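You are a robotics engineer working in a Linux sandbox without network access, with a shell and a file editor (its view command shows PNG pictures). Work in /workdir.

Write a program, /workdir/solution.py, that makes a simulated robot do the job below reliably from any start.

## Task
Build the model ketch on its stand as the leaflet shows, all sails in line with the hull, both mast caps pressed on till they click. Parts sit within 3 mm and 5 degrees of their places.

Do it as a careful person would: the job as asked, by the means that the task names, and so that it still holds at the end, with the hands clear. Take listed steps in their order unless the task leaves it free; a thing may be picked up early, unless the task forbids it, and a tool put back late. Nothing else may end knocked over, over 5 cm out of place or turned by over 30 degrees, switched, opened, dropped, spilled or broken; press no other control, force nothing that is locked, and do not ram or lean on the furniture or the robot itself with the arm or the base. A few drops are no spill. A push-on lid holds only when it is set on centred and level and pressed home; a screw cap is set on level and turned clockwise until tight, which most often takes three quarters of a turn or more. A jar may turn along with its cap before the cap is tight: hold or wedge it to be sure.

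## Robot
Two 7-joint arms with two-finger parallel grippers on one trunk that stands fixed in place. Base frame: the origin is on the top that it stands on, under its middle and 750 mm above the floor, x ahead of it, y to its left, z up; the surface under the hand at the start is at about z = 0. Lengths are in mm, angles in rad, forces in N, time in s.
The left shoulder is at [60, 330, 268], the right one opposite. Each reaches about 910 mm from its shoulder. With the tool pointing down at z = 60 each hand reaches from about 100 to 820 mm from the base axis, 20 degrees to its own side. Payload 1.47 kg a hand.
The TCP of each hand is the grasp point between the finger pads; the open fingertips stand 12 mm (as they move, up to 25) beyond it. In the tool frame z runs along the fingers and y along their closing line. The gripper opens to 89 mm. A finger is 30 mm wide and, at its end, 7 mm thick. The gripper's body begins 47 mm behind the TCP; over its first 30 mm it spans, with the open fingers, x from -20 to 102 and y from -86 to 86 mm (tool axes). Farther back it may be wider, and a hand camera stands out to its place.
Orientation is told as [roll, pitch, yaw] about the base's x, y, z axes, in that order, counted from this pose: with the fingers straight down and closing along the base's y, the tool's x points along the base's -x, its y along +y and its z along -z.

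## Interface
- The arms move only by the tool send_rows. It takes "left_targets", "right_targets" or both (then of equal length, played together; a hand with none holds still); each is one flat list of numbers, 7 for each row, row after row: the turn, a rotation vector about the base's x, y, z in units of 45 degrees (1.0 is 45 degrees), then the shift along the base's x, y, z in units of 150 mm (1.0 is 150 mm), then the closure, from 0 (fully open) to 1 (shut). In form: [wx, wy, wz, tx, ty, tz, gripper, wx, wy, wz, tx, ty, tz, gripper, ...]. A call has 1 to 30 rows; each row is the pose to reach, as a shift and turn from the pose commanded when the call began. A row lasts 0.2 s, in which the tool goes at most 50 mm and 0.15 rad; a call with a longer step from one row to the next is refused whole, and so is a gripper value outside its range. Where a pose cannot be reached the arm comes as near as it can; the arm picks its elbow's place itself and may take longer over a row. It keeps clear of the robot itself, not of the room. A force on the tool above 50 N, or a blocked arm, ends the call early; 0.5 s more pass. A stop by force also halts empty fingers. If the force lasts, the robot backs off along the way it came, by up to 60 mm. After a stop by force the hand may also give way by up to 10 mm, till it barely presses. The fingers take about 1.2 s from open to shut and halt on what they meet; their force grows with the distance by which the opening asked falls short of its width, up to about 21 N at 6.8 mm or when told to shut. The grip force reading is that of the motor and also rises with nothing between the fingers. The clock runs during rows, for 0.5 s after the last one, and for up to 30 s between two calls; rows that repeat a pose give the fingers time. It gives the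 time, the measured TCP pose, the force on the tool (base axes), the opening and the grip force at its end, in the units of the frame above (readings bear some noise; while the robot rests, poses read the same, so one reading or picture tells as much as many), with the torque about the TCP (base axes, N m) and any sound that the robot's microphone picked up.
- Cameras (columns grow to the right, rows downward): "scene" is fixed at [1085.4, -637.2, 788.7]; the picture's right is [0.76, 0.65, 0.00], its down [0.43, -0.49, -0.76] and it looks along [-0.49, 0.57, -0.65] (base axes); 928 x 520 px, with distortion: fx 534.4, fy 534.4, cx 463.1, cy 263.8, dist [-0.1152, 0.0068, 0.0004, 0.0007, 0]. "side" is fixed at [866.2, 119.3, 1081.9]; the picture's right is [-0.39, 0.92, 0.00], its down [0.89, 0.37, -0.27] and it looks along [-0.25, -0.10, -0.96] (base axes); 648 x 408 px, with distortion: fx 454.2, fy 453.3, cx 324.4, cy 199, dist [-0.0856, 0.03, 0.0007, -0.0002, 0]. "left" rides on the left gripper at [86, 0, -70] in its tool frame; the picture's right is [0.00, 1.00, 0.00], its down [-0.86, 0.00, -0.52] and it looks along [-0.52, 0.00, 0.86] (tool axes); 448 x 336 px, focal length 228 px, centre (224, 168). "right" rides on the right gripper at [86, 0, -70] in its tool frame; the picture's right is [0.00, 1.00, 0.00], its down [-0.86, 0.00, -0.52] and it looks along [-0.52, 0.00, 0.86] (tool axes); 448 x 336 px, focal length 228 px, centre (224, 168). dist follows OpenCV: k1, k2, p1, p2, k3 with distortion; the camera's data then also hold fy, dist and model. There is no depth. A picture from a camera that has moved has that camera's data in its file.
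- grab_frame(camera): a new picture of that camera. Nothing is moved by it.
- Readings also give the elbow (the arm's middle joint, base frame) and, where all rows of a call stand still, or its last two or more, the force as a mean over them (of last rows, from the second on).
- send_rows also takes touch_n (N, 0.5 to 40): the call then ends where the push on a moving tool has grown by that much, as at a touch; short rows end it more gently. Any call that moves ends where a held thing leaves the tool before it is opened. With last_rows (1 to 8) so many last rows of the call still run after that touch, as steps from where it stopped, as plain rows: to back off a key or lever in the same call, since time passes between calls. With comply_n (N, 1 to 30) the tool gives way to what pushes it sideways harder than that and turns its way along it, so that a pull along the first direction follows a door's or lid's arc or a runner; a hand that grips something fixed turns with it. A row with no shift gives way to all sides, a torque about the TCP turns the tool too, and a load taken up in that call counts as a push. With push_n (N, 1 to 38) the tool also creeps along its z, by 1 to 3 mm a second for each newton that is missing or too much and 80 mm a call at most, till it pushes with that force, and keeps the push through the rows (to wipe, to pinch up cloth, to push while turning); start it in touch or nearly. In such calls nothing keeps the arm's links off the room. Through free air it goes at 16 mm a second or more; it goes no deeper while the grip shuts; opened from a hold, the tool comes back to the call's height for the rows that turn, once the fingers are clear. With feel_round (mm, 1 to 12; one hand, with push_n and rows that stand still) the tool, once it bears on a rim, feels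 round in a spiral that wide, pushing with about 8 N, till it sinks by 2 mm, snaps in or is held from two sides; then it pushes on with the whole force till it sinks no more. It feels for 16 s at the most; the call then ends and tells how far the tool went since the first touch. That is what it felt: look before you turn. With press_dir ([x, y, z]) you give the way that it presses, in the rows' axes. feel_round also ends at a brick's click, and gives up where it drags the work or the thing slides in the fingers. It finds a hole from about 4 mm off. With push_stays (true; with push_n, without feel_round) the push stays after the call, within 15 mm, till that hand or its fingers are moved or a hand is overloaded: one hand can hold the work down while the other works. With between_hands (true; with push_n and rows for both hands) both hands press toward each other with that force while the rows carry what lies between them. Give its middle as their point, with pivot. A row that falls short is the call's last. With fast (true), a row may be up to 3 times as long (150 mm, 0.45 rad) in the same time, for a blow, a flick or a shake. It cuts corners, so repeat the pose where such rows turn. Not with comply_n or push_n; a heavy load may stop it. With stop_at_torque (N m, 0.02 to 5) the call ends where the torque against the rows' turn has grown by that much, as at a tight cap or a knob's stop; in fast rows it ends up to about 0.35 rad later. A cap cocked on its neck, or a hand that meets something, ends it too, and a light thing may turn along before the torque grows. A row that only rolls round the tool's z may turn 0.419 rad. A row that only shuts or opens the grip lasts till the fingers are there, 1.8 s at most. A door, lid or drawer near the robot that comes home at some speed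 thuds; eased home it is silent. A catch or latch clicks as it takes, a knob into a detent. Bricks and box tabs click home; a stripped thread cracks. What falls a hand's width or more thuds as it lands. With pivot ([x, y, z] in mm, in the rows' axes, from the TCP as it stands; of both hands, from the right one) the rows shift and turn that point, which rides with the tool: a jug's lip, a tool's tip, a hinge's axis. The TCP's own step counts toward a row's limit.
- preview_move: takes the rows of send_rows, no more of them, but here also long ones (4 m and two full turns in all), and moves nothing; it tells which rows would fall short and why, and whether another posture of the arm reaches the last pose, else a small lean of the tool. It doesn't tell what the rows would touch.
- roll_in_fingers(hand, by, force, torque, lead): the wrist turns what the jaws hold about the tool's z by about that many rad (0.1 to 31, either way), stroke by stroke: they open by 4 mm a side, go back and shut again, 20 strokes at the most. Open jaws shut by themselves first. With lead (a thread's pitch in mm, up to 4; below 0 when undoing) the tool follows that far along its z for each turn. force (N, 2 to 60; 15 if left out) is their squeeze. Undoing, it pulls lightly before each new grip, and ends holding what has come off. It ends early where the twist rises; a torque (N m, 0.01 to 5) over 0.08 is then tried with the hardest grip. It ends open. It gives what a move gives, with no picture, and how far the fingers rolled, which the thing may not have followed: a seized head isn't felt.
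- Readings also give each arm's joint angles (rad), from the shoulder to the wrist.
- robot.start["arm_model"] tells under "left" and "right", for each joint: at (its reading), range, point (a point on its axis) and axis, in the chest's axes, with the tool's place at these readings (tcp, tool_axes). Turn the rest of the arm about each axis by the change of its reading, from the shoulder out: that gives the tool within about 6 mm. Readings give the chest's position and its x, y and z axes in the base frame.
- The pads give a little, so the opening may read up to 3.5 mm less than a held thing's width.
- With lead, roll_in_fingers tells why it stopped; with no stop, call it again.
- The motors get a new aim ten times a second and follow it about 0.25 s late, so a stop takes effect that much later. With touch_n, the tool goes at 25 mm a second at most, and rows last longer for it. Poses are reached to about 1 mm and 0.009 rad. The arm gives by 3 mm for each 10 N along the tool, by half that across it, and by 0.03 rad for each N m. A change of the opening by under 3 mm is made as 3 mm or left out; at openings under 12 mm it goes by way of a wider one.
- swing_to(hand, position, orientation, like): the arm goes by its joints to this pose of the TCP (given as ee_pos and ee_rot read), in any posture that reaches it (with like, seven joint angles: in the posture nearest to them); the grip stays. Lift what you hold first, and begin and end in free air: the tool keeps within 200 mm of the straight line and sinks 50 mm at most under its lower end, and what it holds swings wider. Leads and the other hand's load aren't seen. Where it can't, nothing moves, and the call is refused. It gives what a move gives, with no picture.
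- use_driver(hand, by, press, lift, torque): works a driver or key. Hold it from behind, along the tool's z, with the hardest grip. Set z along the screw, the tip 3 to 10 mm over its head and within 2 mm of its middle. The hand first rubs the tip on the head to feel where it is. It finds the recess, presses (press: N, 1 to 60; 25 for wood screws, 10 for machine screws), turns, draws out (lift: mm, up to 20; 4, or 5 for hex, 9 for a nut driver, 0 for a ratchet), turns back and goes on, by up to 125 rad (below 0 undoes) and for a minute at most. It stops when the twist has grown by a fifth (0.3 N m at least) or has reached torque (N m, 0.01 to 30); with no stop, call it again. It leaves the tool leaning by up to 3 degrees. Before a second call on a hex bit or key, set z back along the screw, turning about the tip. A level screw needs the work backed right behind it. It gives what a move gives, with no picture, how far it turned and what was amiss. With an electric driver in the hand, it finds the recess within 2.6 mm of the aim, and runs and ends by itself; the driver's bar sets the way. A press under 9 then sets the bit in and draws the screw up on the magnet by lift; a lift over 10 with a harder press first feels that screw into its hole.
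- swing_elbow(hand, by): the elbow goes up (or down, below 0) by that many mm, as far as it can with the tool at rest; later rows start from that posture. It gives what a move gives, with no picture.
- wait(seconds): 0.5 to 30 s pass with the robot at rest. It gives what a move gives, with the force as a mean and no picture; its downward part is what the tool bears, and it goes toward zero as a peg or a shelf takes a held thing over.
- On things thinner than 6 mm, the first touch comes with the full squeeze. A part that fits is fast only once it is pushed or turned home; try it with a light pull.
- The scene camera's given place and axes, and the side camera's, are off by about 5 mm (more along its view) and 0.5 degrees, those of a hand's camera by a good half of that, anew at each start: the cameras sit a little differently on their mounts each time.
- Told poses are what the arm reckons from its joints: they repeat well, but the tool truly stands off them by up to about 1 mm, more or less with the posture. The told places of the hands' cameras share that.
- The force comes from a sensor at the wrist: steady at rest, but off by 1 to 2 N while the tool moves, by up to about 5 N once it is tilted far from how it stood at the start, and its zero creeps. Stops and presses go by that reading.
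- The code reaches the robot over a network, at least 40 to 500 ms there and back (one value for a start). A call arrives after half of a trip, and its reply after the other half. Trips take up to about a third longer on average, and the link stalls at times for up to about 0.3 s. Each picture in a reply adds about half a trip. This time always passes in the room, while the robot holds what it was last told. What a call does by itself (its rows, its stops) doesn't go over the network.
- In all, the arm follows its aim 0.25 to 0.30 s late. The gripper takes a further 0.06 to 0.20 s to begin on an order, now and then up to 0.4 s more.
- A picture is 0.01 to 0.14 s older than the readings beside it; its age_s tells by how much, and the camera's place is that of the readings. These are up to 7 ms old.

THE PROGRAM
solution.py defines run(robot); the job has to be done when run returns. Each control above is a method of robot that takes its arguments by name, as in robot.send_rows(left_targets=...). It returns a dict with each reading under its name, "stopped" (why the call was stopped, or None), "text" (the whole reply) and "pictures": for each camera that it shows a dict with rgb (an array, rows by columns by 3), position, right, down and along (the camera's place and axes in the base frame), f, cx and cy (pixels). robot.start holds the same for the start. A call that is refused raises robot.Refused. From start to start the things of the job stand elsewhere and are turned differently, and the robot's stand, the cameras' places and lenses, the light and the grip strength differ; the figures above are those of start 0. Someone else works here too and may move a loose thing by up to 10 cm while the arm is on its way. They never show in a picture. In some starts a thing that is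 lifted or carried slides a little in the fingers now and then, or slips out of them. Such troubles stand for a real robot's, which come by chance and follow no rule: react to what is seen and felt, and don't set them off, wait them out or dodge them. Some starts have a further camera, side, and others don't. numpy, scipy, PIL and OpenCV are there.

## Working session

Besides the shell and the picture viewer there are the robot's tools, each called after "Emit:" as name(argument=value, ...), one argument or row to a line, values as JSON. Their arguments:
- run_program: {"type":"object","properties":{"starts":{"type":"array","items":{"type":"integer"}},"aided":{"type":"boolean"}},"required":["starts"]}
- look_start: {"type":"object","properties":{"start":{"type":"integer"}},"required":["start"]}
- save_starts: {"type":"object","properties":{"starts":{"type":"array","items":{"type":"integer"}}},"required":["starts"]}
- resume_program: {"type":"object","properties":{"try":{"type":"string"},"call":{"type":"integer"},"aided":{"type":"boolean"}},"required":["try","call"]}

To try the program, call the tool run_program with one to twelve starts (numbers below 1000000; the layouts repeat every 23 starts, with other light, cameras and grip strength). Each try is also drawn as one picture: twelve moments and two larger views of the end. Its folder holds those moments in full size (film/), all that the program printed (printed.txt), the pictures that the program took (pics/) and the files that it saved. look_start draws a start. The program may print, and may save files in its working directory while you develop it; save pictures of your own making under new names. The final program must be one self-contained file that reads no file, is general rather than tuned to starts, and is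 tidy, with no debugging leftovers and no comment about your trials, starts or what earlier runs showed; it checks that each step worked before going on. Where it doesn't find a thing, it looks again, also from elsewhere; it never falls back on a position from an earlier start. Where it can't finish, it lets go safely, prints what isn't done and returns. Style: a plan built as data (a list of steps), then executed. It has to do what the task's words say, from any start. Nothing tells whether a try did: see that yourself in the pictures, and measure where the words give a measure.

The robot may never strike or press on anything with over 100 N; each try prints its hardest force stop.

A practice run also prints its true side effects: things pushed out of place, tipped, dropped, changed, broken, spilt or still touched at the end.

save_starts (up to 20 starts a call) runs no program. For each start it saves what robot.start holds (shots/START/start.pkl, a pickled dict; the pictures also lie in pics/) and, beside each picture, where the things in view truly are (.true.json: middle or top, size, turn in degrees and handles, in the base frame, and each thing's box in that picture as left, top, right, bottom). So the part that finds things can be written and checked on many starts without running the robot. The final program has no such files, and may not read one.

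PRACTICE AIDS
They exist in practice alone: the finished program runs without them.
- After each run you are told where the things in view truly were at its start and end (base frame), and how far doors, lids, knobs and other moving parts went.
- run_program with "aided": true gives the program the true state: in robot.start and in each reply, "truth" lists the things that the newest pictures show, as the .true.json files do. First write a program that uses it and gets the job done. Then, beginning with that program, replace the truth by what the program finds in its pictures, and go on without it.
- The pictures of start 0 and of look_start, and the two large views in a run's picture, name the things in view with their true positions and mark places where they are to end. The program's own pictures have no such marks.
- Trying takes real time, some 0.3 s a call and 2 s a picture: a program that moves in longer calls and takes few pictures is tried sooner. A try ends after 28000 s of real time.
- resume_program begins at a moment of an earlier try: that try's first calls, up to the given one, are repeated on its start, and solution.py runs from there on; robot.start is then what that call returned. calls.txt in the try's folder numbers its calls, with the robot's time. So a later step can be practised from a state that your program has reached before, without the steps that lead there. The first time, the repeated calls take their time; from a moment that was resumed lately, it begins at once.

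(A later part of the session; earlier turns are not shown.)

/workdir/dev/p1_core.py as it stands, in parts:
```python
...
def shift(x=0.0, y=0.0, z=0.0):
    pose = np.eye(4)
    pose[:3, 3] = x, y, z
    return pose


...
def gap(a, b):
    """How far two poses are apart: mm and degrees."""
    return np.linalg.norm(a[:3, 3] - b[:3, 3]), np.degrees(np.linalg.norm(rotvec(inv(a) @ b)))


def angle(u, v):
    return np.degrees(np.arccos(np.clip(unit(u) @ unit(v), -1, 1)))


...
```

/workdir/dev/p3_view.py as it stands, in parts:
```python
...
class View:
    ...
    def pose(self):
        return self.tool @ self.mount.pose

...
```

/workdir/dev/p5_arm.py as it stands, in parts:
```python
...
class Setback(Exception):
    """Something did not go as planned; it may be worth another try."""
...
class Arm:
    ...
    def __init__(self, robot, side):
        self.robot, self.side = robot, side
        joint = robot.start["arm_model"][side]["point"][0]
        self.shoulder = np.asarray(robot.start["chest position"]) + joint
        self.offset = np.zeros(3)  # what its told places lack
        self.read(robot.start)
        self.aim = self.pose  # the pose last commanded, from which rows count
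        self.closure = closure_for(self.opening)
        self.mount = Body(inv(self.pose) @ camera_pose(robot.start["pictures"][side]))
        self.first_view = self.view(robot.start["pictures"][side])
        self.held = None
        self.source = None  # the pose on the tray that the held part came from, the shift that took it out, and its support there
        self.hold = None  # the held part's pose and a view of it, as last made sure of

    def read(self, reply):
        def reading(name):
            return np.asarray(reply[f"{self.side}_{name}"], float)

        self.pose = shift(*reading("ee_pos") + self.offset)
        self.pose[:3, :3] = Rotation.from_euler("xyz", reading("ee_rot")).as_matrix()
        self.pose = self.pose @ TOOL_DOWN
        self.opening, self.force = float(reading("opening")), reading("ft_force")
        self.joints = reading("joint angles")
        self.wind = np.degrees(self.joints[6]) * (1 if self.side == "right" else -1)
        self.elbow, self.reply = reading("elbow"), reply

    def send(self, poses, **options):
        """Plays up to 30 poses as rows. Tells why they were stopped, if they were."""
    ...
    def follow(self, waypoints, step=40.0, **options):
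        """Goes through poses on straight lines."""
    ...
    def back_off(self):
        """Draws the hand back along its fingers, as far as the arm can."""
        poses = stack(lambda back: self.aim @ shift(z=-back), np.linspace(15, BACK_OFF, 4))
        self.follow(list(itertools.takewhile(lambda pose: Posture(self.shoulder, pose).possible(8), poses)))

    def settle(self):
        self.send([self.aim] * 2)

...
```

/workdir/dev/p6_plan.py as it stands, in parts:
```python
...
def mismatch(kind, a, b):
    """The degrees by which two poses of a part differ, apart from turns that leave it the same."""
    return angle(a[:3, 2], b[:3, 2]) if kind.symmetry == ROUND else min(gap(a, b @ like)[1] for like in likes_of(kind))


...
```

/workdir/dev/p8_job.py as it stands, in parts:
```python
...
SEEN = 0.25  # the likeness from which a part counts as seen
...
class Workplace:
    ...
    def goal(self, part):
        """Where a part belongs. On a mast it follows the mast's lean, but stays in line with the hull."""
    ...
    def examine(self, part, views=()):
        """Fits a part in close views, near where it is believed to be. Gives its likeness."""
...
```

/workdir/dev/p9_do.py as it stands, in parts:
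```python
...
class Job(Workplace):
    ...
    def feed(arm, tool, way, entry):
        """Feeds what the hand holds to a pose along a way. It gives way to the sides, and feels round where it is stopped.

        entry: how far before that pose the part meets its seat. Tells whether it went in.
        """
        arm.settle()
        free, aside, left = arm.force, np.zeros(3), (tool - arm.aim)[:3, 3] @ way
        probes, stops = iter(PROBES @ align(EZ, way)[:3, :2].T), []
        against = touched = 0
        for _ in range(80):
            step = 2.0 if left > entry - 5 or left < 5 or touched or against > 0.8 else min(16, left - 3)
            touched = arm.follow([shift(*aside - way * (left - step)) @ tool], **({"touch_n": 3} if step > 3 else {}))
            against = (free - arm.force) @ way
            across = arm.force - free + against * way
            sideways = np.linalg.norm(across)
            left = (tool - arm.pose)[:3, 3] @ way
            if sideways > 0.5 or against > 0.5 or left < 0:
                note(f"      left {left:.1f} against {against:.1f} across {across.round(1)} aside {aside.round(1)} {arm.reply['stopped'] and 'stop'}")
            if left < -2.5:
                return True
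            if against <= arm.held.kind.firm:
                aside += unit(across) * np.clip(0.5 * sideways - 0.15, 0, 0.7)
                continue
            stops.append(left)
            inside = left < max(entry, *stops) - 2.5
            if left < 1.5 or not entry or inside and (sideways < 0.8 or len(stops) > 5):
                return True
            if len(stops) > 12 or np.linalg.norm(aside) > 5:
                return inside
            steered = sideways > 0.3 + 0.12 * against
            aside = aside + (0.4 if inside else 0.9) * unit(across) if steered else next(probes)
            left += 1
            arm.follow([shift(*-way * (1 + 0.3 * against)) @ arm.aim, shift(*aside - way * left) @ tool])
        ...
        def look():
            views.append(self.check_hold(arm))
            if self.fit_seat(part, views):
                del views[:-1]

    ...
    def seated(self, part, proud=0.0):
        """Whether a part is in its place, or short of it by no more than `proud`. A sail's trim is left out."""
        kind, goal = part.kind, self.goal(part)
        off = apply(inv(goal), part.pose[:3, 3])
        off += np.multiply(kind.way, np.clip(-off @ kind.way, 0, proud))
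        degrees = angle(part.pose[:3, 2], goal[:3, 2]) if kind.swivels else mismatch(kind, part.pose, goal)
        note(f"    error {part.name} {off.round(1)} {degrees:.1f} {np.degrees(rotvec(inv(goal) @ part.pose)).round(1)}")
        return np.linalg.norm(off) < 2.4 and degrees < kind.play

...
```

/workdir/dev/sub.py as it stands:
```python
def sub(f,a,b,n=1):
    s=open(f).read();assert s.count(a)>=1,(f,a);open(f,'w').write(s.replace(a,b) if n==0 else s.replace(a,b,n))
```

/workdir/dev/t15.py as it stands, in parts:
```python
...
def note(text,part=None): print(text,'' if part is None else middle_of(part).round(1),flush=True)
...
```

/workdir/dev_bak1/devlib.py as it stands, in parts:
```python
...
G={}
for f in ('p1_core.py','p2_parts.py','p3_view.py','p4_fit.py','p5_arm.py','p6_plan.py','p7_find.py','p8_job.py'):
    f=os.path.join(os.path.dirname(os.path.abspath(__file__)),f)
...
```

```bash
cd /workdir; cat dev/p7_find.py; cat dev/p4_fit.py
```

```text
# ---------------------------------------------------------------- finding things

def find_tray(view):
    tray = Body(None, TRAY)
    seeds = [shift(x, y, BOARD_HEIGHT) @ turn(EZ, a)
             for x in range(400, 701, 100) for y in range(-250, 251, 100) for a in range(70, 111, 2)]
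    best = [pose for _, pose in sweep(tray, [view], (), seeds, (50, 50, 0), 1.7)[:4]]
    score = seek(tray, [view], (), best, (8, 8, 0), (5, 5, 0.5, 0.2, 0.2, 1), 4)
    note(f"tray {score:.2f} {tray.pose[:3, 3].round(1)}")
    return tray.pose


def find_leaflet(views, tray):
    leaflet = Body(None, LEAFLET)
    seeds = [tray @ shift(x, y, -BOARD_HEIGHT) @ turn(EZ, a)
             for x in (-100, 0, 100) for y in (150, 250) for a in range(-114, -65, 2)]
    best = [pose for _, pose in sweep(leaflet, views, (), seeds, (50, 50, 0), 1.4)[:4]]
    score = seek(leaflet, views, (), best, (8, 8, 0), (5, 5, 0.5, 0.2, 0.2, 1), 4)
    note(f"leaflet {score:.2f} {leaflet.pose[:3, 3].round(1)}")
    return leaflet.pose


@cache
def rests_of(kind, tumbled):
    """The directions in a part's frame that may point down when it lies on a flat top. Untumbled, only round ones lie on their sides."""
    if kind.rests:
        return kind.rests
    corners = kind.shape.corners - kind.shape.centroid
    faces = ConvexHull(corners).equations
    likes = likes_of(kind)[:, :3, :3]
    rocked = unit(circle(0, 0, 7, 1, 12))
    found = []
    for *down, depth in faces[np.argsort(-faces[:, 3])]:
        steady = (apply(align(EZ, down), rocked) @ corners.T).max(1).min() > -depth
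        if steady and all((likes @ down @ other).max() < 0.9 for other in found):
            found.append(np.array(down))
    return [rest for rest in found if tumbled or rest[2] < -0.99 or kind.symmetry == ROUND and rest[2] < 0.9]


def levelled(kind, pose):
    """The pose nearest to a given one in which a part can lie on a flat top."""
    downs = [(pose @ like)[:3, :3] @ rest for rest in rests_of(kind, True) for like in likes_of(kind)]
    return about(apply(pose, kind.shape.middle), align(min(downs, key=lambda down: down[2]), -EZ)) @ pose


def lowered(shape, pose, level):
    return shift(z=level - apply(pose, shape.corners)[:, 2].min()) @ pose


def leaning(tray, shape, pose):
    """The poses in which a thing that lies level near the board's edge might lean on that edge instead."""
    middle = apply(pose, shape.middle)
    local = apply(inv(tray), middle) - BOARD.middle
    beyond = np.abs(local[:2]) - BOARD.size[:2] / 2
    out = tray[:3, beyond.argmax()] * np.sign(local[beyond.argmax()])
    if not -8 < beyond.max() < ((middle - apply(pose, shape.corners)) @ out).max() + 6:
        return []
    return [lowered(shape, about(middle, turn(np.cross(EZ, out), a)) @ pose, tray[2, 3] - BOARD_HEIGHT) for a in range(0, 50, 7)]


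def recognise(part, views, blockers, tray, poses, reach):
    """Fits a loose part where it lies best, about one of the level poses. Gives its agreement."""
    levels = np.unique(ground(tray, apply(poses[0], part.shape.middle) + circle(0, 0, 0, reach + 6)))
    flat = [lowered(part.shape, pose, level) for pose in poses for level in levels]
    tilted = [other for pose in poses for other in leaning(tray, part.shape, pose)]
    found = [(seek(part, views, blockers, flat, (reach, reach, 0), (3, 3, 0.5, 0.7, 0.7, 4)), part.pose)]
    if tilted:
        found.append((seek(part, views, blockers, tilted, (reach, reach, 0), (3, 3, 1, 4, 4, 4)) - 0.03, part.pose))
    if len(views) > 1:
        found.append((seek(part, views, blockers, [max(found, key=first)[1]], (3, 3, 6), (3, 3, 3, 6, 6, 4)) - 0.07, part.pose))
    score, part.pose = max(found, key=first)
    return score


def spun(part, pose, degrees):
    return [about(apply(pose, part.shape.middle), turn(EZ, a)) @ pose for a in degrees]


def strangeness(kind, tints):
    """How much tints speak against a part, on the scale of agreements."""
    spread = np.array([0.25, 0.05, 0.09]) + np.abs(kind.tint) * (0, 0.15, 0.1)
    return 0.03 * (((tints - kind.tint) / spread) ** 2).sum(-1).clip(max=20)


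def tint_of(body, views, blockers):
    """The mean tint of the pixels in which a body should show."""
    seen = [np.zeros((1, 3))]
    for view in views:
        points = apply(view.place(body), body.shape.skin[0])
        hidden = obscured(np.zeros(3), points, [*blockers, *fingers_of(view)], view.place)
        v, u = np.nonzero(view.cover([body]))
        nearest = cKDTree(view.pixels(points)).query(np.c_[u, v])[1]
        seen.append(view.tints()[v, u][~hidden[nearest]])
    return np.concatenate(seen).mean(0)


class Chart:
    """The table as views show it from above, less what known bodies cover."""

    def __init__(self, views, known, centre, reach, pitch):
        self.spots = apply(centre, grid((*reach, 0), pitch)).reshape(2 * int(reach[1] / pitch) + 1, -1, 3)
        self.axes, self.pitch = centre[:3, :2], pitch
        self.layers = [(view, view.tints(), 1 - cv2.dilate(view.cover([*known, *fingers_of(view)]), np.ones((5, 5)))) for view in views]
        self.levels = {}

    def level(self, z):
        """The grain and the tints at a height."""
        if z not in self.levels:
            spots, total, weight = self.spots * (1, 1, 0) + EZ * z, 0, 0.02
            for view, tints, free in self.layers:
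                pixels, rays = view.project(spots), view.pose[:3, 3] - spots
                steepness = unit(rays)[..., 2] ** 8 * (300 / rays[..., 2]) ** 2
                share = np.float32(view.sample(pixels, free) * view.inside(pixels) * steepness)[..., None]
                grain = cv2.GaussianBlur(grain_of(view.sample(pixels)), (0, 0), 0.8)
                total, weight = total + np.dstack([grain, view.sample(pixels, tints)]) * share, weight + share
            self.levels[z] = cv2.split(total / weight)
        return self.levels[z]

    def match(self, kind, pose):
        """How well the chart shows a part that lies like this, for each spot under its middle."""
        shape, half = kind.shape, int(kind.shape.radius / self.pitch) + 2
        middle = apply(pose, shape.middle)

        def pixels(points):
            return (apply(pose, points) - middle) @ self.axes / self.pitch + half

        index = shape.outline(apply(inv(pose), middle + 400 * EZ))
        tangents = shape.tangents[index] @ pose[:3, :3].T @ self.axes
        lengths = np.linalg.norm(tangents, axis=1) * shape.lengths[index]
        if lengths.sum() < 20:
            return np.full(self.spots.shape[:2], -np.inf)
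        edges = np.zeros((2 * half + 1, 2 * half + 1, 2), np.float32)
        np.add.at(edges, tuple(pixels(shape.points[index]).round().astype(int).T[::-1]),
                  -grain_across(unit(tangents)) * lengths[:, None] / (lengths.sum() + 20))
        face = paint(np.zeros(edges.shape[:2], np.float32), [pixels(solid.corners) for solid in shape.solids])
        layers = self.level(4 * round(np.average(apply(pose, shape.points[index])[:, 2], weights=lengths) / 4))
        found = [cv2.filter2D(layer, -1, kernel, borderType=cv2.BORDER_CONSTANT)
                 for layer, kernel in zip(layers, [*cv2.split(edges), *[face / face.sum()] * 3])]
        return found[0] + found[1] - 0.5 * strangeness(kind, np.dstack(found[2:]))

    def guesses(self, kind, rests, count):
        """The likeliest poses of a part that lies on the board or the table."""
        shape = kind.shape
        poses = [lowered(shape, pose, level) for level in (0, BOARD_HEIGHT)
                 for pose in postures(kind, np.zeros(3), rests, min(20, 130 * self.pitch / shape.radius))]
        best, which = np.full(self.spots.shape[:2], -np.inf), np.zeros(self.spots.shape[:2], int)
        for k, pose in enumerate(poses):
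            scores = self.match(kind, pose)
            which[scores > best] = k
            best = np.maximum(best, scores)
        peaks = np.argwhere(best == cv2.dilate(best, np.ones((11, 11))))
        peaks = peaks[np.argsort(-best[tuple(peaks.T)])[:count]]
        return [(best[v, u], shift(*(self.spots[v, u] - apply(poses[which[v, u]], shape.middle))[:2]) @ poses[which[v, u]]) for v, u in peaks]


def likeness(part, views, blockers):
    """How much the views speak for a part's being where it is believed to be. Its tint counts fully only if it stands loose."""
    doubt = strangeness(part.kind, tint_of(part, views, blockers)) * (1 if part.support == "ground" and not part.tumbled else 0.4)
    return agreement([(view, part) for view in views], blockers)[0] - doubt


def postures(kind, middle, rests, step):
    """The ways in which a part may lie with its middle at a point."""
    return [shift(*middle) @ turn(EZ, a) @ align(rest, -EZ) @ shift(*-kind.shape.middle) for rest in rests
            for a in np.arange(0, 360 / kind.symmetry if abs(rest[2]) > 0.99 else 360, step)]


def candidates(kind, tumbled, views, known, tray, centre, reach):
    """The places round a centre where a part of a kind may lie, with their likenesses, the best first."""
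    part, rests, large, found = Part(None, kind.shape, kind=kind, tumbled=tumbled), rests_of(kind, tumbled), kind.large, []
    for _, guess in Chart(views, known, centre, reach, 3.5 if large else 2).guesses(kind, rests, 4 if large else 6):
        middle = apply(guess, kind.shape.middle)
        showing = sorted((view for view in views if view.shows(middle[None])[0]), key=lambda view: view.remoteness(middle))[:4]
        if showing:
            poses = spun(part, guess, (-2, 0, 2, 178, 180, 182)) if large else postures(kind, middle, rests, 20)
            recognise(part, showing, known, tray, poses, 14 if large else 9)
            found.append((likeness(part, showing, known), part.pose))
    return sorted(found, key=first, reverse=True)


def lead_of_best(part, believed, views, blockers, tray):
    """Fits a loose part near a pose. Tells by how much that fit is better than one the other way round."""
    kind = part.kind
    if kind.large:
        poses = spun(part, levelled(kind, believed), range(-6, 7, 2))
    else:
        poses = postures(kind, apply(believed, kind.shape.middle), rests_of(kind, part.tumbled), 12)
    best = recognise(part, views, blockers, tray, poses, 7), part.pose
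    axes = (EZ, *part.pose[:3, :2].T) if part.tumbled and not kind.rests else (EZ,)
    turned = [levelled(kind, about(apply(best[1], kind.shape.middle), turn(axis, 180)) @ best[1]) for axis in axes]
    turned = [pose for pose in turned if mismatch(kind, pose, best[1]) > 90]
    rival = (recognise(part, views, blockers, tray, turned, 5), part.pose) if turned else (0, None)
    part.pose = max(best, rival, key=first)[1]
    note(f"    lead {best[0]:.2f} {rival[0]:.2f}")
    return abs(best[0] - rival[0])


def free_places(part, tray, bodies, shoulders):
    """Poses in which a part could be set down on the board, roomy and easy to reach; upright ones first."""
    kind, shape = part.kind, part.shape
    things = cKDTree(Room(tray, bodies).points[:, :2])
    spots = apply(tray, grid((390, 140, 0), 26) + BOARD.middle * (1, 1, 0))
    distances = np.linalg.norm((spots[:, None] - shoulders)[..., :2], axis=2)
    reach = (np.abs(distances.min(1) - 430) / 80) ** 2 + np.linalg.norm(spots - middle_of(part), axis=1) / 250
    ranked = []
    for pose in postures(kind, np.zeros(3), rests_of(kind, part.tumbled), 30):
        pose = lowered(shape, turn(EZ, heading(tray)) @ pose, 0)
        shadow = np.unique(np.round(apply(pose, shape.skin[0])[:, :2] / 10), axis=0) * 10
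        gaps = things.query(spots[:, None, :2] + shadow, distance_upper_bound=50)[0].min(1)
        costs = np.where(gaps > 16, reach + ((50 - gaps).clip(0) / 15) ** 2, np.inf)
        for _ in range(5):
            k = costs.argmin()
            ranked.append((costs[k] + angle(pose[:3, 2], EZ) / 8, shift(*spots[k]) @ pose))
            costs[np.linalg.norm(spots - spots[k], axis=1) < 120] = np.inf
    return [pose for cost, pose in sorted(ranked, key=first)[:45] if cost < np.inf]


def fingers_of(view):
    """The two fingers of the hand that carries a view's camera."""
    if view.side is None:
        return []
    return [Body(pose, FINGER, "finger", view.side) for pose in finger_poses(view.opening)]


STILL = np.zeros((1, 3))
RESTING = (3, 3, 0.7, 1, 1, 3)  # how far a part that stands somewhere may be off, in mm and degrees
HELD = (0.8, 0.3, 0.6, 0.8, 1.0, 0.8)
first = operator.itemgetter(0)


def grid(reach, step):
    """Shifts that fill a box."""
    axes = [np.arange(-int(r / step), int(r / step) + 1) * step for r in reach]
    return np.stack(np.meshgrid(*axes), -1).reshape(-1, 3)


def agreement(terms, blockers=(), shifts=STILL, blur=0):
    """The share of the bodies' outlines that lies on edges in their views, for each shift of the bodies."""
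    found = [view.support(body, shifts, blockers, blur) for view, body in terms]
    return sum(f[0] for f in found) / (sum(f[1] for f in found) + 25)


def fit(terms, free, blockers=(), reaches=(6, 4, 3, 2, 2)):
    """Moves the free bodies till their edges lie on those in the pictures.

    terms: pairs of view and body. free: for each body, how far it may be off in shift (mm) and
    turn (degrees), in its carrier's axes. Gives the spread that is left for each body.
    """
    bodies = list(free)
    before = [b.pose.copy() for b in bodies]
    pivots = [b.centre for b in bodies]
    spread = np.concatenate([free[b] for b in bodies]).astype(float).clip(1e-3)
    change = np.zeros(len(spread))

    def set_pose(k, d):
        bodies[k].pose = about(pivots[k], twist(d)) @ before[k]

    for reach in reaches:
        found = []
        for view, body in terms:
            hiding = [] if body.name == "finger" else [*blockers, *fingers_of(view)]
            index, pixels, normals, lengths = view.edges(body, hiding)
            if len(index):
                offset, trust = view.match(pixels, normals, reach)
                found.append((view, body, body.shape.points[index], pixels + normals * offset[:, None], normals,
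                              trust * np.minimum(lengths, 4)))

        def miss(view, body, points, targets, normals, _):
            return ((view.pixels(apply(view.place(body), points)) - targets) * normals).sum(1)

        for _ in range(2):
            hessian, slope = np.diag(spread ** -2), change / spread ** 2
            for term in found:
                misses = miss(*term)
                jacobian = np.zeros((len(misses), len(change)))
                for k, body in enumerate(bodies):
                    if body is term[1] or body is term[0].mount:
                        for j in range(6):
                            set_pose(k, change[6 * k:6 * k + 6] + 0.01 * np.eye(6)[j])
                            jacobian[:, 6 * k + j] = (miss(*term) - misses) / 0.01
                        set_pose(k, change[6 * k:6 * k + 6])
                weights = 0.5 * term[5] / (1 + (misses / (0.33 * reach)) ** 2) ** 2
                hessian += jacobian.T @ (jacobian * weights[:, None])
                slope = slope + jacobian.T @ (weights * misses)
            change -= np.linalg.solve(hessian, slope)
            for k in range(len(bodies)):
                set_pose(k, change[6 * k:6 * k + 6])
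    left = np.sqrt(np.diag(np.linalg.inv(hessian)))
    return {body: left[6 * k:6 * k + 6] for k, body in enumerate(bodies)}


def sweep(body, views, blockers, poses, reach, coarseness=1.0):
    """Tries a body at each of the poses, shifted within a box. Gives the best agreement and pose for each, best first."""
    body.pose = poses[0]
    pixel = min(np.linalg.norm(apply(view.place(body), body.shape.middle)) / view.focal[0] for view in views)
    shifts = grid(reach, 1.5 * pixel * coarseness)
    shun = 0.02 * ((shifts / np.maximum(reach, 1e-3)) ** 2).sum(1)
    tried = []
    for body.pose in poses:
        scores = agreement([(view, body) for view in views], blockers, shifts, coarseness) - shun
        tried.append((scores.max(), shift(*shifts[scores.argmax()]) @ body.pose))
    return sorted(tried, key=first, reverse=True)


def seek(body, views, blockers, poses, reach, spread, keep=3, coarseness=1.0):
    """Leaves a body where it fits best, near one of the poses. Gives its agreement."""
    terms, fitted = [(view, body) for view in views], []
    for _, body.pose in sweep(body, views, blockers, poses, reach, coarseness)[:keep]:
        fit(terms, {body: spread}, blockers, (4, 3, 2, 2))
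        fitted.append((agreement(terms, blockers)[0], body.pose))
    score, body.pose = max(fitted, key=first)
    return score


def track(body, views, blockers, spread, reach, turns=((0, 0, 0),)):
    """Fits a body where it is believed to be, unless it fits much better a little way off. Gives its agreement."""
    terms, believed, middle = [(view, body) for view in views], body.pose, body.centre
    fit(terms, {body: spread}, blockers, (4, 3, 2, 2))
    score, near = agreement(terms, blockers)[0], body.pose
    poses = [about(middle, turn(np.radians(degrees))) @ believed for degrees in turns]
    other = seek(body, views, blockers, poses, reach, np.maximum(spread, np.r_[np.abs(reach) / 4, np.ptp(turns, axis=0) / 8]), 2)
    if other > max(score + 0.08, 0.35):
        return other
    body.pose = near
    return score
```

```bash
cd /workdir/dev; cat sub.py; cat b.sh; python - <<'E'
from sub import sub
sub('p9_do.py','''        arm.settle()
        free, clicked = arm.force, False
        arm.follow([pose @ shift(z=3)], step=1, touch_n=1.5)
        for _ in range(30):
            push = free - arm.force
            note(f"      press {(arm.pose - pose)[:3, 3].round(1)} push {push.round(1)} {arm.reply.get('heard')}")
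            clicked = "click" in str(arm.reply.get("heard"))
            if clicked or push @ way > 34 or gap(arm.pose, pose)[0] > 14:
                break
            arm.follow([shift(*way * 0.8 - np.clip(0.1 * (push - way * (push @ way)), -0.7, 0.7)) @ arm.aim])
        self.look(arm)
        for _ in range(6):
            if np.linalg.norm(arm.force - free) > 1:
                arm.follow([shift(*(arm.force - free) * 0.15) @ arm.aim])
                note(f"      ease {(arm.pose - pose)[:3, 3].round(1)} push {(free - arm.force).round(1)}")
        arm.back_off()
        cap.built = self.examine(cap) > SEEN - 0.1 and self.seated(cap, cap.kind.snap)
        if not (clicked and cap.built):
            raise Setback(f"the {cap.name} did not click home")
''','''        arm.settle()
        free, clicks = arm.force, arm.clicks
        arm.follow([pose @ shift(z=3)], step=1, touch_n=1.5)
        for _ in range(40):
            push = free - arm.force
            note(f"      press {(arm.pose - pose)[:3, 3].round(1)} push {push.round(1)} {arm.reply.get('heard')}")
            if arm.clicks > clicks or push @ way > 30 or gap(arm.pose, pose)[0] > 14:
                break
            arm.follow([shift(*way - np.clip(0.1 * (push - way * (push @ way)), -0.7, 0.7)) @ arm.aim])
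        for _ in range(8):
            if np.linalg.norm(arm.force - free) > 1:
                arm.follow([shift(*-way * 2 + (pose - arm.pose)[:3, 3] * 0.25) @ arm.aim])
                note(f"      ease {(arm.pose - pose)[:3, 3].round(1)} push {(free - arm.force).round(1)}")
        arm.back_off()
        sits = self.examine(cap) > SEEN - 0.1 and self.seated(cap, cap.kind.snap)
        if arm.clicks == clicks:
            cap.built = sits
            raise Setback(f"the {cap.name} did not click home")
''')
sub('p5_arm.py','''        self.offset = np.zeros(3)  # what its told places lack
''','''        self.offset = np.zeros(3)  # what its told places lack
        self.clicks = 0  # how many were heard while it moved
''')
sub('p5_arm.py','''        self.elbow, self.reply = reading("elbow"), reply
''','''        self.elbow, self.reply = reading("elbow"), reply
        self.clicks += any(sound in str(reply.get("heard")) for sound in ("click", "snap"))
''')
sub('p9_do.py','''        degrees = angle(part.pose[:3, 2], goal[:3, 2]) if kind.swivels else mismatch(kind, part.pose, goal)
''','''        if part.parent.pivot:
            off[:2] /= 1 + part.seat[2, 3] / 80  # a mast has some play, and shows too little to tell how it leans
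        degrees = angle(part.pose[:3, 2], goal[:3, 2]) if kind.swivels else mismatch(kind, part.pose, goal)
''')
E
grep -n "class Body" -A22 p1_core.py; bash b.sh; cat x.py
```

```text
def sub(f,a,b,n=1):
    s=open(f).read();assert s.count(a)>=1,(f,a);open(f,'w').write(s.replace(a,b) if n==0 else s.replace(a,b,n))
#!/bin/bash
cd /workdir/dev; ./mk.sh p[1-9]_*.py d1.py x.py
```

```bash
cd /workdir; cat dev/p1_core.py; cat dev/p3_view.py; cat dev/mk.sh; cat dev/devlib.py | head -60; cat dev/t15.py
```

```text
"""Builds the model ketch on its stand, step by step as the leaflet shows."""
import itertools
import operator
from contextlib import suppress
from dataclasses import dataclass, field
from functools import cache, cached_property

import cv2
import numpy as np
from scipy.spatial import ConvexHull, cKDTree
from scipy.spatial.transform import Rotation

# ---------------------------------------------------------------- frames (mm, 4 x 4 poses)

EX, EY, EZ = np.eye(3)
TOOL_DOWN = np.diag([-1.0, 1.0, -1.0, 1.0])
FAR = 20.0  # clearances are not told apart beyond this


def unit(v):
    v = np.asarray(v, float)
    return v / np.maximum(np.linalg.norm(v, axis=-1, keepdims=True), 1e-12)


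def shift(x=0.0, y=0.0, z=0.0):
    pose = np.eye(4)
    pose[:3, 3] = x, y, z
    return pose


def turn(axis, degrees=None):
    """A turn about an axis; without degrees, the axis is a rotation vector in rad."""
    vector = np.asarray(axis, float) if degrees is None else unit(axis) * np.radians(degrees)
    pose = np.eye(4)
    pose[:3, :3] = cv2.Rodrigues(vector)[0]
    return pose


def twist(d):
    """The pose for a shift (mm) and a rotation vector (degrees)."""
    return shift(*d[:3]) @ turn(np.radians(d[3:6]))


def inv(pose):
    out = np.eye(4)
    out[:3, :3] = pose[:3, :3].T
    out[:3, 3] = -pose[:3, :3].T @ pose[:3, 3]
    return out


def apply(pose, points):
    return np.asarray(points, float) @ pose[:3, :3].T + pose[:3, 3]


def rotvec(pose):
    return Rotation.from_matrix(pose[:3, :3]).as_rotvec()


def gap(a, b):
    """How far two poses are apart: mm and degrees."""
    return np.linalg.norm(a[:3, 3] - b[:3, 3]), np.degrees(np.linalg.norm(rotvec(inv(a) @ b)))


def angle(u, v):
    return np.degrees(np.arccos(np.clip(unit(u) @ unit(v), -1, 1)))


def between(a, b, s):
    pose = turn(rotvec(b @ inv(a)) * s) @ a
    pose[:3, 3] = a[:3, 3] + (b[:3, 3] - a[:3, 3]) * s
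    return pose


def align(u, v):
    """The least turn that takes direction u to direction v."""
    axis = np.cross(unit(u), unit(v))
    if np.linalg.norm(axis) < 1e-6:
        axis = np.cross(u, EX if abs(unit(u)[0]) < 0.9 else EY)
    return turn(axis, angle(u, v))


def about(point, rotation):
    return shift(*point) @ rotation @ shift(*-np.asarray(point, float))


def heading(pose):
    return np.degrees(np.arctan2(pose[1, 0], pose[0, 0]))


# ---------------------------------------------------------------- shapes

class Solid:
    """A convex body lofted through rings of corners. A flat one (one ring) is a mere outline."""

    def __init__(self, rings, colour=None, drawn=True, creased=True):
        rings = np.asarray(rings, float)
        self.colour, self.drawn = colour, drawn
        self.corners = rings.reshape(-1, 3)
        count, size = rings.shape[:2]
        ring, step = np.arange(size), (np.arange(size) + 1) % size
        ends = [unit(np.cross(r - r.mean(0), r[step] - r.mean(0)).sum(0)) for r in (rings[0], rings[-1])]
        if count == 1:
            self.planes = None
            self.edges = np.c_[ring, step]
            self.normals = np.tile(ends[0], (size, 2, 1))
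            self.sharp = np.ones(size, bool)
            return
        hand = np.sign(ends[0] @ (rings[-1].mean(0) - rings[0].mean(0)))
        sides = hand * unit(np.cross(rings[1:, step] - rings[:-1], rings[1:] - rings[:-1, step]))
        bands = np.concatenate([np.tile(-hand * ends[0], (1, size, 1)), sides, np.tile(hand * ends[1], (1, size, 1))])
        edges = [np.c_[ring, step] + k * size for k in range(count)]
        normals = [np.stack([bands[k], bands[k + 1]], 1) for k in range(count)]
        edges += [np.c_[ring, ring + size] + k * size for k in range(count - 1)]
        normals += [np.stack([sides[k], sides[k, ring - 1]], 1) for k in range(count - 1)]
        self.edges, self.normals = np.concatenate(edges), np.concatenate(normals)
        self.sharp = creased & ((self.normals[:, 0] * self.normals[:, 1]).sum(1) < 0.6)
        self.planes = np.unique(ConvexHull(self.corners).equations.round(4), axis=0)
        self.middle = (self.corners.min(0) + self.corners.max(0)) / 2
        self.radius = np.linalg.norm(self.corners - self.middle, axis=1).max()

    def depth(self, points):
        """How far points lie inside (below 0: at least so far outside)."""
        return -(points @ self.planes[:, :3].T + self.planes[:, 3]).max(1)

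    def hides(self, eye, points, slack):
        """Which of the points this body hides from the eye."""
        rays = points - eye
        along = np.clip(rays @ (self.middle - eye) / (rays * rays).sum(1), 0, 1)
        near = np.flatnonzero(np.linalg.norm(eye + rays * along[:, None] - self.middle, axis=1) < self.radius + 3)
        hidden = np.zeros(len(points), bool)
        if len(near):
            rate = rays[near] @ self.planes[:, :3].T
            rate[rate == 0] = 1e-9
            cut = -(self.planes[:, :3] @ eye + self.planes[:, 3] + slack) / rate
            enter = np.where(rate < 0, cut, 0).max(1)
            hidden[near] = enter < np.where(rate > 0, cut, 1).min(1).clip(max=1)
        return hidden


def rectangle(x0, x1, y0, y1, z):
    return [(x0, y0, z), (x1, y0, z), (x1, y1, z), (x0, y1, z)]


def circle(x, y, z, radius, corners=20):
    a = np.linspace(0, 2 * np.pi, corners, endpoint=False)
    radius = radius * 2 / (1 + np.cos(np.pi / corners))
    return np.c_[x + radius * np.cos(a), y + radius * np.sin(a), np.full(corners, z)]


def box(x0, x1, half, z0, z1, colour, y=0.0, **more):
    return Solid([rectangle(x0, x1, y - half, y + half, z) for z in (z0, z1)], colour, **more)


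def lathe(x, profile, colour, y=0.0, pose=np.eye(4), **more):
    """A round body from pairs of height and radius."""
    return Solid([apply(pose, circle(x, y, z, r)) for z, r in profile], colour, **more)


def plate(outline, half, colour, **more):
    """A plate in the plane y = 0 from pairs of x and z."""
    return Solid([[(x, y, z) for x, z in outline] for y in (-half, half)], colour, **more)


def mark(outline):
    return Solid([outline])


class Shape:
    """A rigid thing made of solids, with sample points on its edges and on its skin."""

    def __init__(self, *solids, spacing=2.0):
        self.solids, self.spacing = [s for s in solids if s.planes is not None], spacing
        self.planes = np.concatenate([s.planes for s in self.solids])
        self.first_planes = np.cumsum([0] + [len(s.planes) for s in self.solids[:-1]])
        self.corners = np.concatenate([s.corners for s in solids])
        low, high = self.corners.min(0), self.corners.max(0)
        self.middle, self.size = (low + high) / 2, high - low
        self.radius = np.linalg.norm(self.corners - self.middle, axis=1).max()
        starts = np.cumsum([0] + [len(s.corners) for s in solids])
        drawn = [(s, start) for s, start in zip(solids, starts) if s.drawn]
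        edges = np.concatenate([s.edges + start for s, start in drawn])
        spans = self.corners[edges[:, 1]] - self.corners[edges[:, 0]]
        lengths = np.linalg.norm(spans, axis=1)
        counts = np.where(lengths > 0.3, np.maximum(1, np.round(lengths / spacing)), 0).astype(int)
        owner = np.repeat(np.arange(len(edges)), counts)
        self.ends = edges[owner]
        self.share = np.concatenate([(np.arange(n) + 0.5) / max(n, 1) for n in counts])[:, None]
        self.points = self.corners[self.ends[:, 0]] + spans[owner] * self.share
        self.tangents = unit(spans)[owner]
        self.lengths = (lengths / np.maximum(counts, 1))[owner]
        self.normals = np.concatenate([s.normals for s, _ in drawn])[owner]
        self.sharp = np.concatenate([s.sharp for s, _ in drawn])[owner]

    @cached_property
    def centroid(self):
        cones = [(s.corners[ConvexHull(s.corners).simplices], s.middle) for s in self.solids]
        return np.average(np.concatenate([(bases.sum(1) + tip) / 4 for bases, tip in cones]), 0,
                          np.concatenate([np.abs(np.linalg.det(bases - tip)) for bases, tip in cones]))

    @cached_property
    def skin(self):
        """Points all over the surface, and the solid that each belongs to."""
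        pitch, points, owners = 1.5 * self.spacing, [], []
        for k, solid in enumerate(self.solids):
            found = [solid.corners]
            for triangle in solid.corners[ConvexHull(solid.corners).simplices]:
                n = int(np.ptp(triangle, axis=0).max() / pitch * 1.5) + 1
                i, j = np.triu_indices(n + 1)
                found.append(np.c_[i, j - i, n - j] @ triangle / n)
            found = np.concatenate(found)
            found = found[np.unique(np.floor(found / pitch), axis=0, return_index=True)[1]]
            points.append(found)
            owners.append(np.full(len(found), k))
        return np.concatenate(points), np.concatenate(owners)

    def distance(self, points):
        """How near the nearest of the points comes to the shape (below 0: inside)."""
        points = points[(np.abs(points - self.middle) < self.size / 2 + FAR).all(1)]
        if not len(points):
            return FAR
        heights = self.planes[:, :3] @ points.T + self.planes[:, 3:]
        return min(FAR, np.maximum.reduceat(heights, self.first_planes).min())

    def hides(self, eye, points, slack):
        hidden = np.zeros(len(points), bool)
        for solid in self.solids:
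            rest = np.flatnonzero(~hidden)
            hidden[rest] = solid.hides(eye, points[rest], slack)
        return hidden

    def outline(self, eye):
        """The edge samples that an eye at this place (in the shape's frame) sees."""
        facing = np.einsum("nij,nj->ni", self.normals, eye - self.points) > 0
        index = np.flatnonzero((facing[:, 0] != facing[:, 1]) | (self.sharp & facing[:, 0]))
        return index[~self.hides(eye, self.points[index], 0.12)]


# ---------------------------------------------------------------- pictures and fitting

def camera_pose(picture):
    pose = np.eye(4)
    axes = np.array([picture[k] for k in ("right", "down", "along")], float).T
    pose[:3, :3] = Rotation.from_matrix(axes).as_matrix()
    pose[:3, 3] = picture["position"]
    return pose


@dataclass(eq=False)
class Body:
    """A pose that can be fitted: a part, or a camera's mount. It is told in its carrier's frame."""
    pose: np.ndarray
    shape: Shape = None
    name: str = ""
    carrier: str = None
    pivot: tuple = None  # the point that it turns about in a fit, if not its middle

    @property
    def centre(self):
        return apply(self.pose, self.pivot or (self.shape.middle if self.shape else (0, 0, 0)))


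def obscured(eye, points, blockers, place=lambda body: body.pose):
    """Which points lie behind one of the blocking bodies."""
    hidden = np.zeros(len(points), bool)
    rays = unit(points - eye)
    for other in blockers:
        pose = place(other)
        to_middle = apply(pose, other.shape.middle) - eye
        near = ~hidden & (to_middle @ to_middle - (rays @ to_middle) ** 2 < (other.shape.radius + 3) ** 2)
        if near.any():
            back = inv(pose)
            hidden[near] = other.shape.hides(apply(back, eye), apply(back, points[near]), -1.0 if other.name == "finger" else 0.3)
    return hidden


def grain_of(image):
    """The direction of the edges at each pixel, as the cosine and sine of twice its angle; 0 where there are none."""
    du, dv = (cv2.Sobel(image, cv2.CV_32F, k, 1 - k, scale=1 / 8) for k in (1, 0))
    uu, vv, uv = (du * du).sum(2), (dv * dv).sum(2), (du * dv).sum(2)
    return np.dstack([uu - vv, 2 * uv]) / (cv2.dilate(uu + vv, np.ones((3, 3))) + 1.5)[..., None]


def grain_across(normals):
    return np.c_[normals[:, 0] ** 2 - normals[:, 1] ** 2, 2 * normals[:, 0] * normals[:, 1]]


def paint(mask, outlines):
    for pixels in outlines:
        if len(pixels) > 2:
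            cv2.fillConvexPoly(mask, cv2.convexHull(np.int32(pixels.clip(-2000, 2000) * 8)), 1, shift=3)
    return mask


class View:
    """A picture with its camera: a mount on a tool that stood at a known pose."""

    def __init__(self, picture, mount, tool=np.eye(4), side=None, opening=None):
        self.mount, self.tool, self.side, self.opening = mount, tool, side, opening
        self.focal = np.array([picture["f"], picture.get("fy", picture["f"])], float)
        self.centre = np.array([picture["cx"], picture["cy"]], float) - 0.5
        rgb = np.ascontiguousarray(picture["rgb"])
        if picture.get("dist") is not None:
            matrix = np.array([[self.focal[0], 0, self.centre[0]], [0, self.focal[1], self.centre[1]], [0, 0, 1]])
            rgb = cv2.undistort(rgb, matrix, np.asarray(picture["dist"], float))
        self.rgb = rgb
        self.size = np.array(rgb.shape[1::-1])
        smooth = cv2.GaussianBlur(rgb.astype(np.float32), (0, 0), 0.7)
        self.image = smooth @ np.float32([[0.17, 0.8, 0], [0.17, -0.8, 0.8], [0.17, 0, -0.8]])
        self.grains, self.grey = {}, np.zeros(3)

    @property
    def pose(self):
        return self.tool @ self.mount.pose

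    def place(self, body):
        """A body's pose in the camera's frame."""
        return inv(self.mount.pose if body.carrier == self.side and self.side else self.pose) @ body.pose

    def pixels(self, points):
        """Pixels of points given in the camera's frame."""
        return points[..., :2] / np.maximum(points[..., 2:], 1e-3) * self.focal + self.centre

    def project(self, points):
        return self.pixels(apply(inv(self.pose), points))

    def inside(self, pixels, border=3):
        return ((pixels > border) & (pixels < self.size - 1 - border)).all(-1)

    def remoteness(self, points):
        """How far off points on the table are, counted the more the flatter they are seen."""
        rays = self.pose[:3, 3] - points
        return np.linalg.norm(rays, axis=-1) / unit(rays)[..., 2]

    def shows(self, points, limit=np.inf, blockers=()):
        """Which points on the table are in plain sight, and not too remote."""
        hidden = obscured(np.zeros(3), apply(inv(self.pose), points), [*blockers, *fingers_of(self)], self.place)
        return self.inside(self.project(points), 12) & ~hidden & (self.remoteness(points) < limit)

    def sample(self, pixels, image=None):
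        """The image's values at pixels given as a 2-D array of (u, v)."""
        pixels = pixels.astype(np.float32)
        return cv2.remap(self.image if image is None else image, pixels[..., 0], pixels[..., 1],
                         cv2.INTER_LINEAR, borderMode=cv2.BORDER_REPLICATE)

    def edges(self, body, blockers=()):
        """A body's visible edge samples: index, pixel, normal in the picture and length in pixels."""
        pose = self.place(body)
        index = body.shape.outline(inv(pose)[:3, 3])
        points = apply(pose, body.shape.points[index])
        keep = (points[:, 2] > 20) & self.inside(self.pixels(points))
        index, points = index[keep], points[keep]
        keep = ~obscured(np.zeros(3), points, [b for b in blockers if b is not body], self.place)
        index, points = index[keep], points[keep]
        pixels = self.pixels(points)
        along = self.pixels(points + body.shape.tangents[index] @ pose[:3, :3].T * 0.1) - pixels
        lengths = np.linalg.norm(along, axis=1) * 10 * body.shape.lengths[index]
        return index, pixels, unit(along)[:, ::-1] * (1, -1), lengths

    def contrast(self, pixels, normals, offsets):
        """The strength of the colour step across edges, at offsets (pixels) along their normals."""
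        lines = pixels[:, None] + normals[:, None] * np.asarray(offsets)[None, :, None]
        across, along = 0.5 * normals[:, None], normals[:, None, ::-1] * (1, -1)
        step = sum(self.sample(lines + across + k * along) - self.sample(lines - across + k * along) for k in (-1, 0, 1))
        return np.linalg.norm(step, axis=2) / 3

    def match(self, pixels, normals, reach):
        """For each edge sample, the offset of the likeliest edge in the picture and the trust in it."""
        offsets = np.arange(-reach - 1, reach + 1.01, 0.5)
        strength = self.contrast(pixels, normals, offsets)
        before, here, after = strength[:, :-2], strength[:, 1:-1], strength[:, 2:]
        worth = (here >= before) * (here > after) * here / (here + 8) * np.exp(-0.5 * (offsets[1:-1] / reach) ** 2)
        rows, best = np.arange(len(pixels)), worth.argmax(1)
        a, b, c = before[rows, best], here[rows, best], after[rows, best]
        offset = offsets[best + 1] + 0.25 * np.clip((a - c) / np.minimum(a - 2 * b + c, -1e-6), -1, 1)
        return offset, (worth[rows, best] > 0) * b ** 2 / (b ** 2 + 16)

    def grain(self, blur):
        if blur not in self.grains:
            grain = grain_of(self.image)
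            self.grains[blur] = cv2.GaussianBlur(grain, (0, 0), blur) * max(1, 0.8 * blur) if blur else grain
        return self.grains[blur]

    def cover(self, bodies):
        """The pixels that bodies cover, as ones."""
        solids = [apply(self.place(body), solid.corners) for body in bodies for solid in body.shape.solids]
        return paint(np.zeros(self.size[::-1], np.float32), [self.pixels(corners[corners[:, 2] > 15]) for corners in solids])

    def tints(self):
        """Each pixel's brightness, redness and yellowness, as logarithms and counted from the board's grey."""
        return np.float32(np.log(self.rgb + 8.0) @ [[1 / 3, 1, 0.5], [1 / 3, -1, 0.5], [1 / 3, 0, -1]] - self.grey)

    def balance(self, tray, bodies, otherwise):
        """Reads the board's grey, if enough of the board shows."""
        pixels = self.project(apply(tray, grid((400, 150, 0), 12) + BOARD.middle * (1, 1, 0)))
        u, v = pixels[self.inside(pixels)].astype(int).T
        free = self.cover([*bodies, *fingers_of(self)])[v, u] == 0
        self.grey = self.grey + np.median(self.tints()[v[free], u[free]], 0) if free.sum() > 30 else otherwise

    def support(self, body, shifts, blockers, blur):
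        """The length (pixels) of a body's outline that lies on edges, for each shift of it, and its whole length."""
        index, _, normals, lengths = self.edges(body, [*blockers, *fingers_of(self)] if body.name != "finger" else [])
        if not len(index):
            return np.zeros(len(shifts)), 0.0
        whole, skip = lengths.sum(), 1 + len(index) // 250 if len(shifts) > 1 else 1
        index, normals, lengths = index[::skip], normals[::skip], lengths[::skip]
        place = self.place(body)
        moves = shifts @ (place[:3, :3] @ body.pose[:3, :3].T).T
        pixels = self.pixels(np.float32(apply(place, body.shape.points[index])) + np.float32(moves)[:, None])
        wanted = grain_across(normals) * lengths[:, None]
        return self.sample(pixels, self.grain(blur)).reshape(len(shifts), -1) @ wanted.ravel() * whole / lengths.sum(), whole
#!/bin/bash
cd /workdir/dev; cat "$@" > ../solution.py; python3 -m py_compile ../solution.py
import pickle,sys,os,json
import numpy as np
np.set_printoptions(precision=2,suppress=True,linewidth=170)
from tile import tile
G={}
for f in ('p1_core.py','p2_parts.py','p3_view.py','p4_fit.py','p5_arm.py','p6_plan.py','p7_find.py','p8_job.py','p9_do.py'):
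    f=os.path.join(os.path.dirname(os.path.abspath(__file__)),f)
    if os.path.exists(f): exec(compile(open(f).read(),f,'exec'),globals())
def tool_of(e):
    T=np.eye(4);T[:3,:3]=e['R'];T[:3,3]=e['p'];return T@TOOL_DOWN
def load_log(path):
    L=pickle.load(open(path,'rb')); M={};told={}
    for side in ('left','right'):
        ms=[inv(tool_of(e))@camera_pose(e['cam']) for e in L if e['side']==side]
        if not ms: continue
        m=np.eye(4);m[:3,3]=np.median([x[:3,3] for x in ms],0);m[:3,:3]=Rotation.from_matrix([x[:3,:3] for x in ms]).mean().as_matrix()
        told[side]=m;M[side]=Body(m.copy())
    V=[View(e['cam'],M[e['side']],camera_pose(e['cam'])@inv(told[e['side']]),e['side'],e.get('open',88.8)) for e in L]
    return L,V,M
def overlay(v,bodies,blockers=(),scale=3,crop=None,gain=1.0,lines=True):
    im=cv2.resize(np.clip(v.rgb[:,:,::-1]*float(gain),0,255).astype(np.uint8),None,fx=scale,fy=scale,interpolation=cv2.INTER_CUBIC)
    allp=[]
    for b in bodies:
        idx,px,n,l=v.edges(b,list(blockers)+list(bodies))
        allp.append(px)
        if lines:
          for p in (px+.5)*scale-.5:
            cv2.circle(im,(int(round(p[0])),int(round(p[1]))),1 if scale>2 else 0,(255,0,255) if b.name=='finger' else (255,255,0),-1)
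    if crop:
        p=allp[0]; c=(p.min(0)+p.max(0))/2 if len(p) else v.centre
        w,h=crop; x=int(np.clip(c[0]-w/2,0,v.size[0]-w));y=int(np.clip(c[1]-h/2,0,v.size[1]-h))
        im=im[int(y*scale):int((y+h)*scale),int(x*scale):int((x+w)*scale)]
    return im
def ortho(v,T,x0,x1,y0,y1,s=5,grid=10,gain=1.0):
    "picture rectified on plane z=0 of frame T; x right, y up"
    X,Y=np.meshgrid(np.arange(x0,x1,1/s),np.arange(y1,y0,-1/s))
    P=apply(T,np.stack([X,Y,0*X],-1))
    px=v.project(P).astype(np.float32)
    im=cv2.remap(np.clip(v.rgb[:,:,::-1]*float(gain),0,255).astype(np.uint8),px[...,0],px[...,1],cv2.INTER_CUBIC)
    o=im.copy()
    for x in range(int(np.ceil(x0/grid))*grid,int(x1),grid):
        cv2.line(o,(int((x-x0)*s),0),(int((x-x0)*s),im.shape[0]),(255,255,0),1)
        if x%(2*grid)==0: cv2.putText(im,str(x),(int((x-x0)*s)+1,10),0,.38,(0,255,0),1)
    for y in range(int(np.ceil(y0/grid))*grid,int(y1),grid):
        cv2.line(o,(0,int((y1-y)*s)),(im.shape[1],int((y1-y)*s)),(255,255,0),1)
        if y%(2*grid)==0: cv2.putText(im,str(y),(0,int((y1-y)*s)-1),0,.38,(0,255,0),1)
    return cv2.addWeighted(im,.7,o,.3,0)
def load_meta(run):
    import glob
    path=glob.glob('/workdir/runs/%s*/meta.pkl'%run)[0]
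    L=pickle.load(open(path,'rb'));V=[]
    for e in L:
        cam=dict(e['cam']);cam['rgb']=cv2.imdecode(cam['rgb'],1)
        k=('left','right').index(e['side']);a=e['state']['arms'][k]
        V.append(View(cam,Body(a[0].copy()),e['tool'] if 'tool' in e else camera_pose(cam)@inv(a[1]),e['side'],e['open']))
    return L,V
def fk_points(model,q,chest=(0,0,268)):
    P=np.array(model['point'],float);A=np.array(model['axis'],float);P=np.r_[P,[model['tcp']]]
    for j in range(7):
        T=about(P[j],turn(A[j]*(q[j]-model['at'][j])+1e-12))
from devlib import *
exec(open("d1.py").read());print=_print
import glob,time
def job_of(run,k=-1,refit=True):
    "job in the state of view k, with all views"
    d=glob.glob('/workdir/runs/%s/'%run)[0]
    L=pickle.load(open(d+'meta.pkl','rb'))
    class R: start=pickle.load(open('../shots/0/start.pkl','rb'))
    job=Job(R());job.views=[];job.L=L
    S=L[k]['state']
    for a,s in zip(job.arms,S['arms']): a.mount.pose=s[0].copy();a.pose=a.aim=job.home(a)
    for b in [job.stand,job.board,job.holders,job.leaflet,*job.parts.values()]:
        x=S['bodies'][b.name];b.pose,b.carrier,b.built=x[:3]
        if len(x)>3: b.support,b.handy,b.tumbled=x[3:]
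        elif isinstance(b,Part) and b.kind.holder is not None: b.support='holder'
        if b.built: b.pivot=b.kind.pivot
    for e in L:
        cam=dict(e['cam']);cam['rgb']=cv2.imdecode(cam['rgb'],1);a=job.arms[('left','right').index(e['side'])]
        job.views.append(View(cam,a.mount,e['tool'],e['side'],e['open']))
    if run.startswith('025'):
        a=job.arms[1];views=[v for v in job.views if v.side==a.side];stand=Body(job.stand.pose,STAND)
        fit([(v,b) for v in views for b in [stand,*fingers_of(v)]],{stand:(2,2,1,.1,.1,.5),a.mount:(1,1,1,.35,.35,.35)},job.bodies(job.stand),(5,4,3,2,2))
    g=np.array([4.8,.05,.12])
    for v in job.views: v.balance(job.board.pose,job.bodies(),g);g=v.grey
    DEV['truth']=L[k]['truth'];DEV['job']=job
    return job
def note(text,part=None): print(text,'' if part is None else middle_of(part).round(1),flush=True)
def silhouette(view,body):
    m=np.zeros(view.size[::-1],np.uint8);P=view.place(body)
    for s in body.shape.solids:
        c=apply(P,s.corners);c=c[c[:,2]>15]
        if len(c)>2: cv2.fillConvexPoly(m,cv2.convexHull(np.int32(view.pixels(c).clip(-2000,2000)*8)),1,shift=3)
    return m>0
STARTS=(0,1,2,3,5,6,8,10,11,12,15,19)
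if __name__=='__main__':
  out={}
  for s in STARTS:
    job=job_of('025_start%d'%s);known=job.bodies();row=[]
    for n in ('red hull','blue hull','cask','hatch','dinghy','cabin','lifebuoy','main cap'):
        p=job.parts[n];t=DEV['truth'][TN.get(n,n)];c=np.array(t['centre'])
        vs=[v for v in job.views if v.inside(v.project(c),10) and (c-v.pose[:3,3])@v.pose[:3,2]>0]
        vs=sorted(vs,key=lambda v:np.linalg.norm(v.pose[:3,3]-c))[:4]
        if 'hull' in n: poses=[shift(*c)@turn(EZ,t['yaw']+a)@shift(*-p.shape.middle) for a in (-1,0,1)]
        else: poses=[shift(*c)@turn(EZ,a)@align(r,-EZ)@shift(*-p.shape.middle) for r in rests_of(p.kind) if r[2]<-.99 or p.kind.symmetry==ROUND and r[2]<.9 for a in range(0,360,20)]
        sc=recognise(p,vs,known,job.board.pose,poses,4)
        row.append('%s %.2f/%.0f'%(n[:4],sc,np.linalg.norm(middle_of(p)-c)))
        out[s,n]=p.pose
    print(s,*row,flush=True)
  pickle.dump(out,open('poses.pkl','wb'))
  for n,k in KINDS.items(): print(n,[r.round(1).tolist() for r in rests_of(k)])
import devlib;devlib.note=note
```

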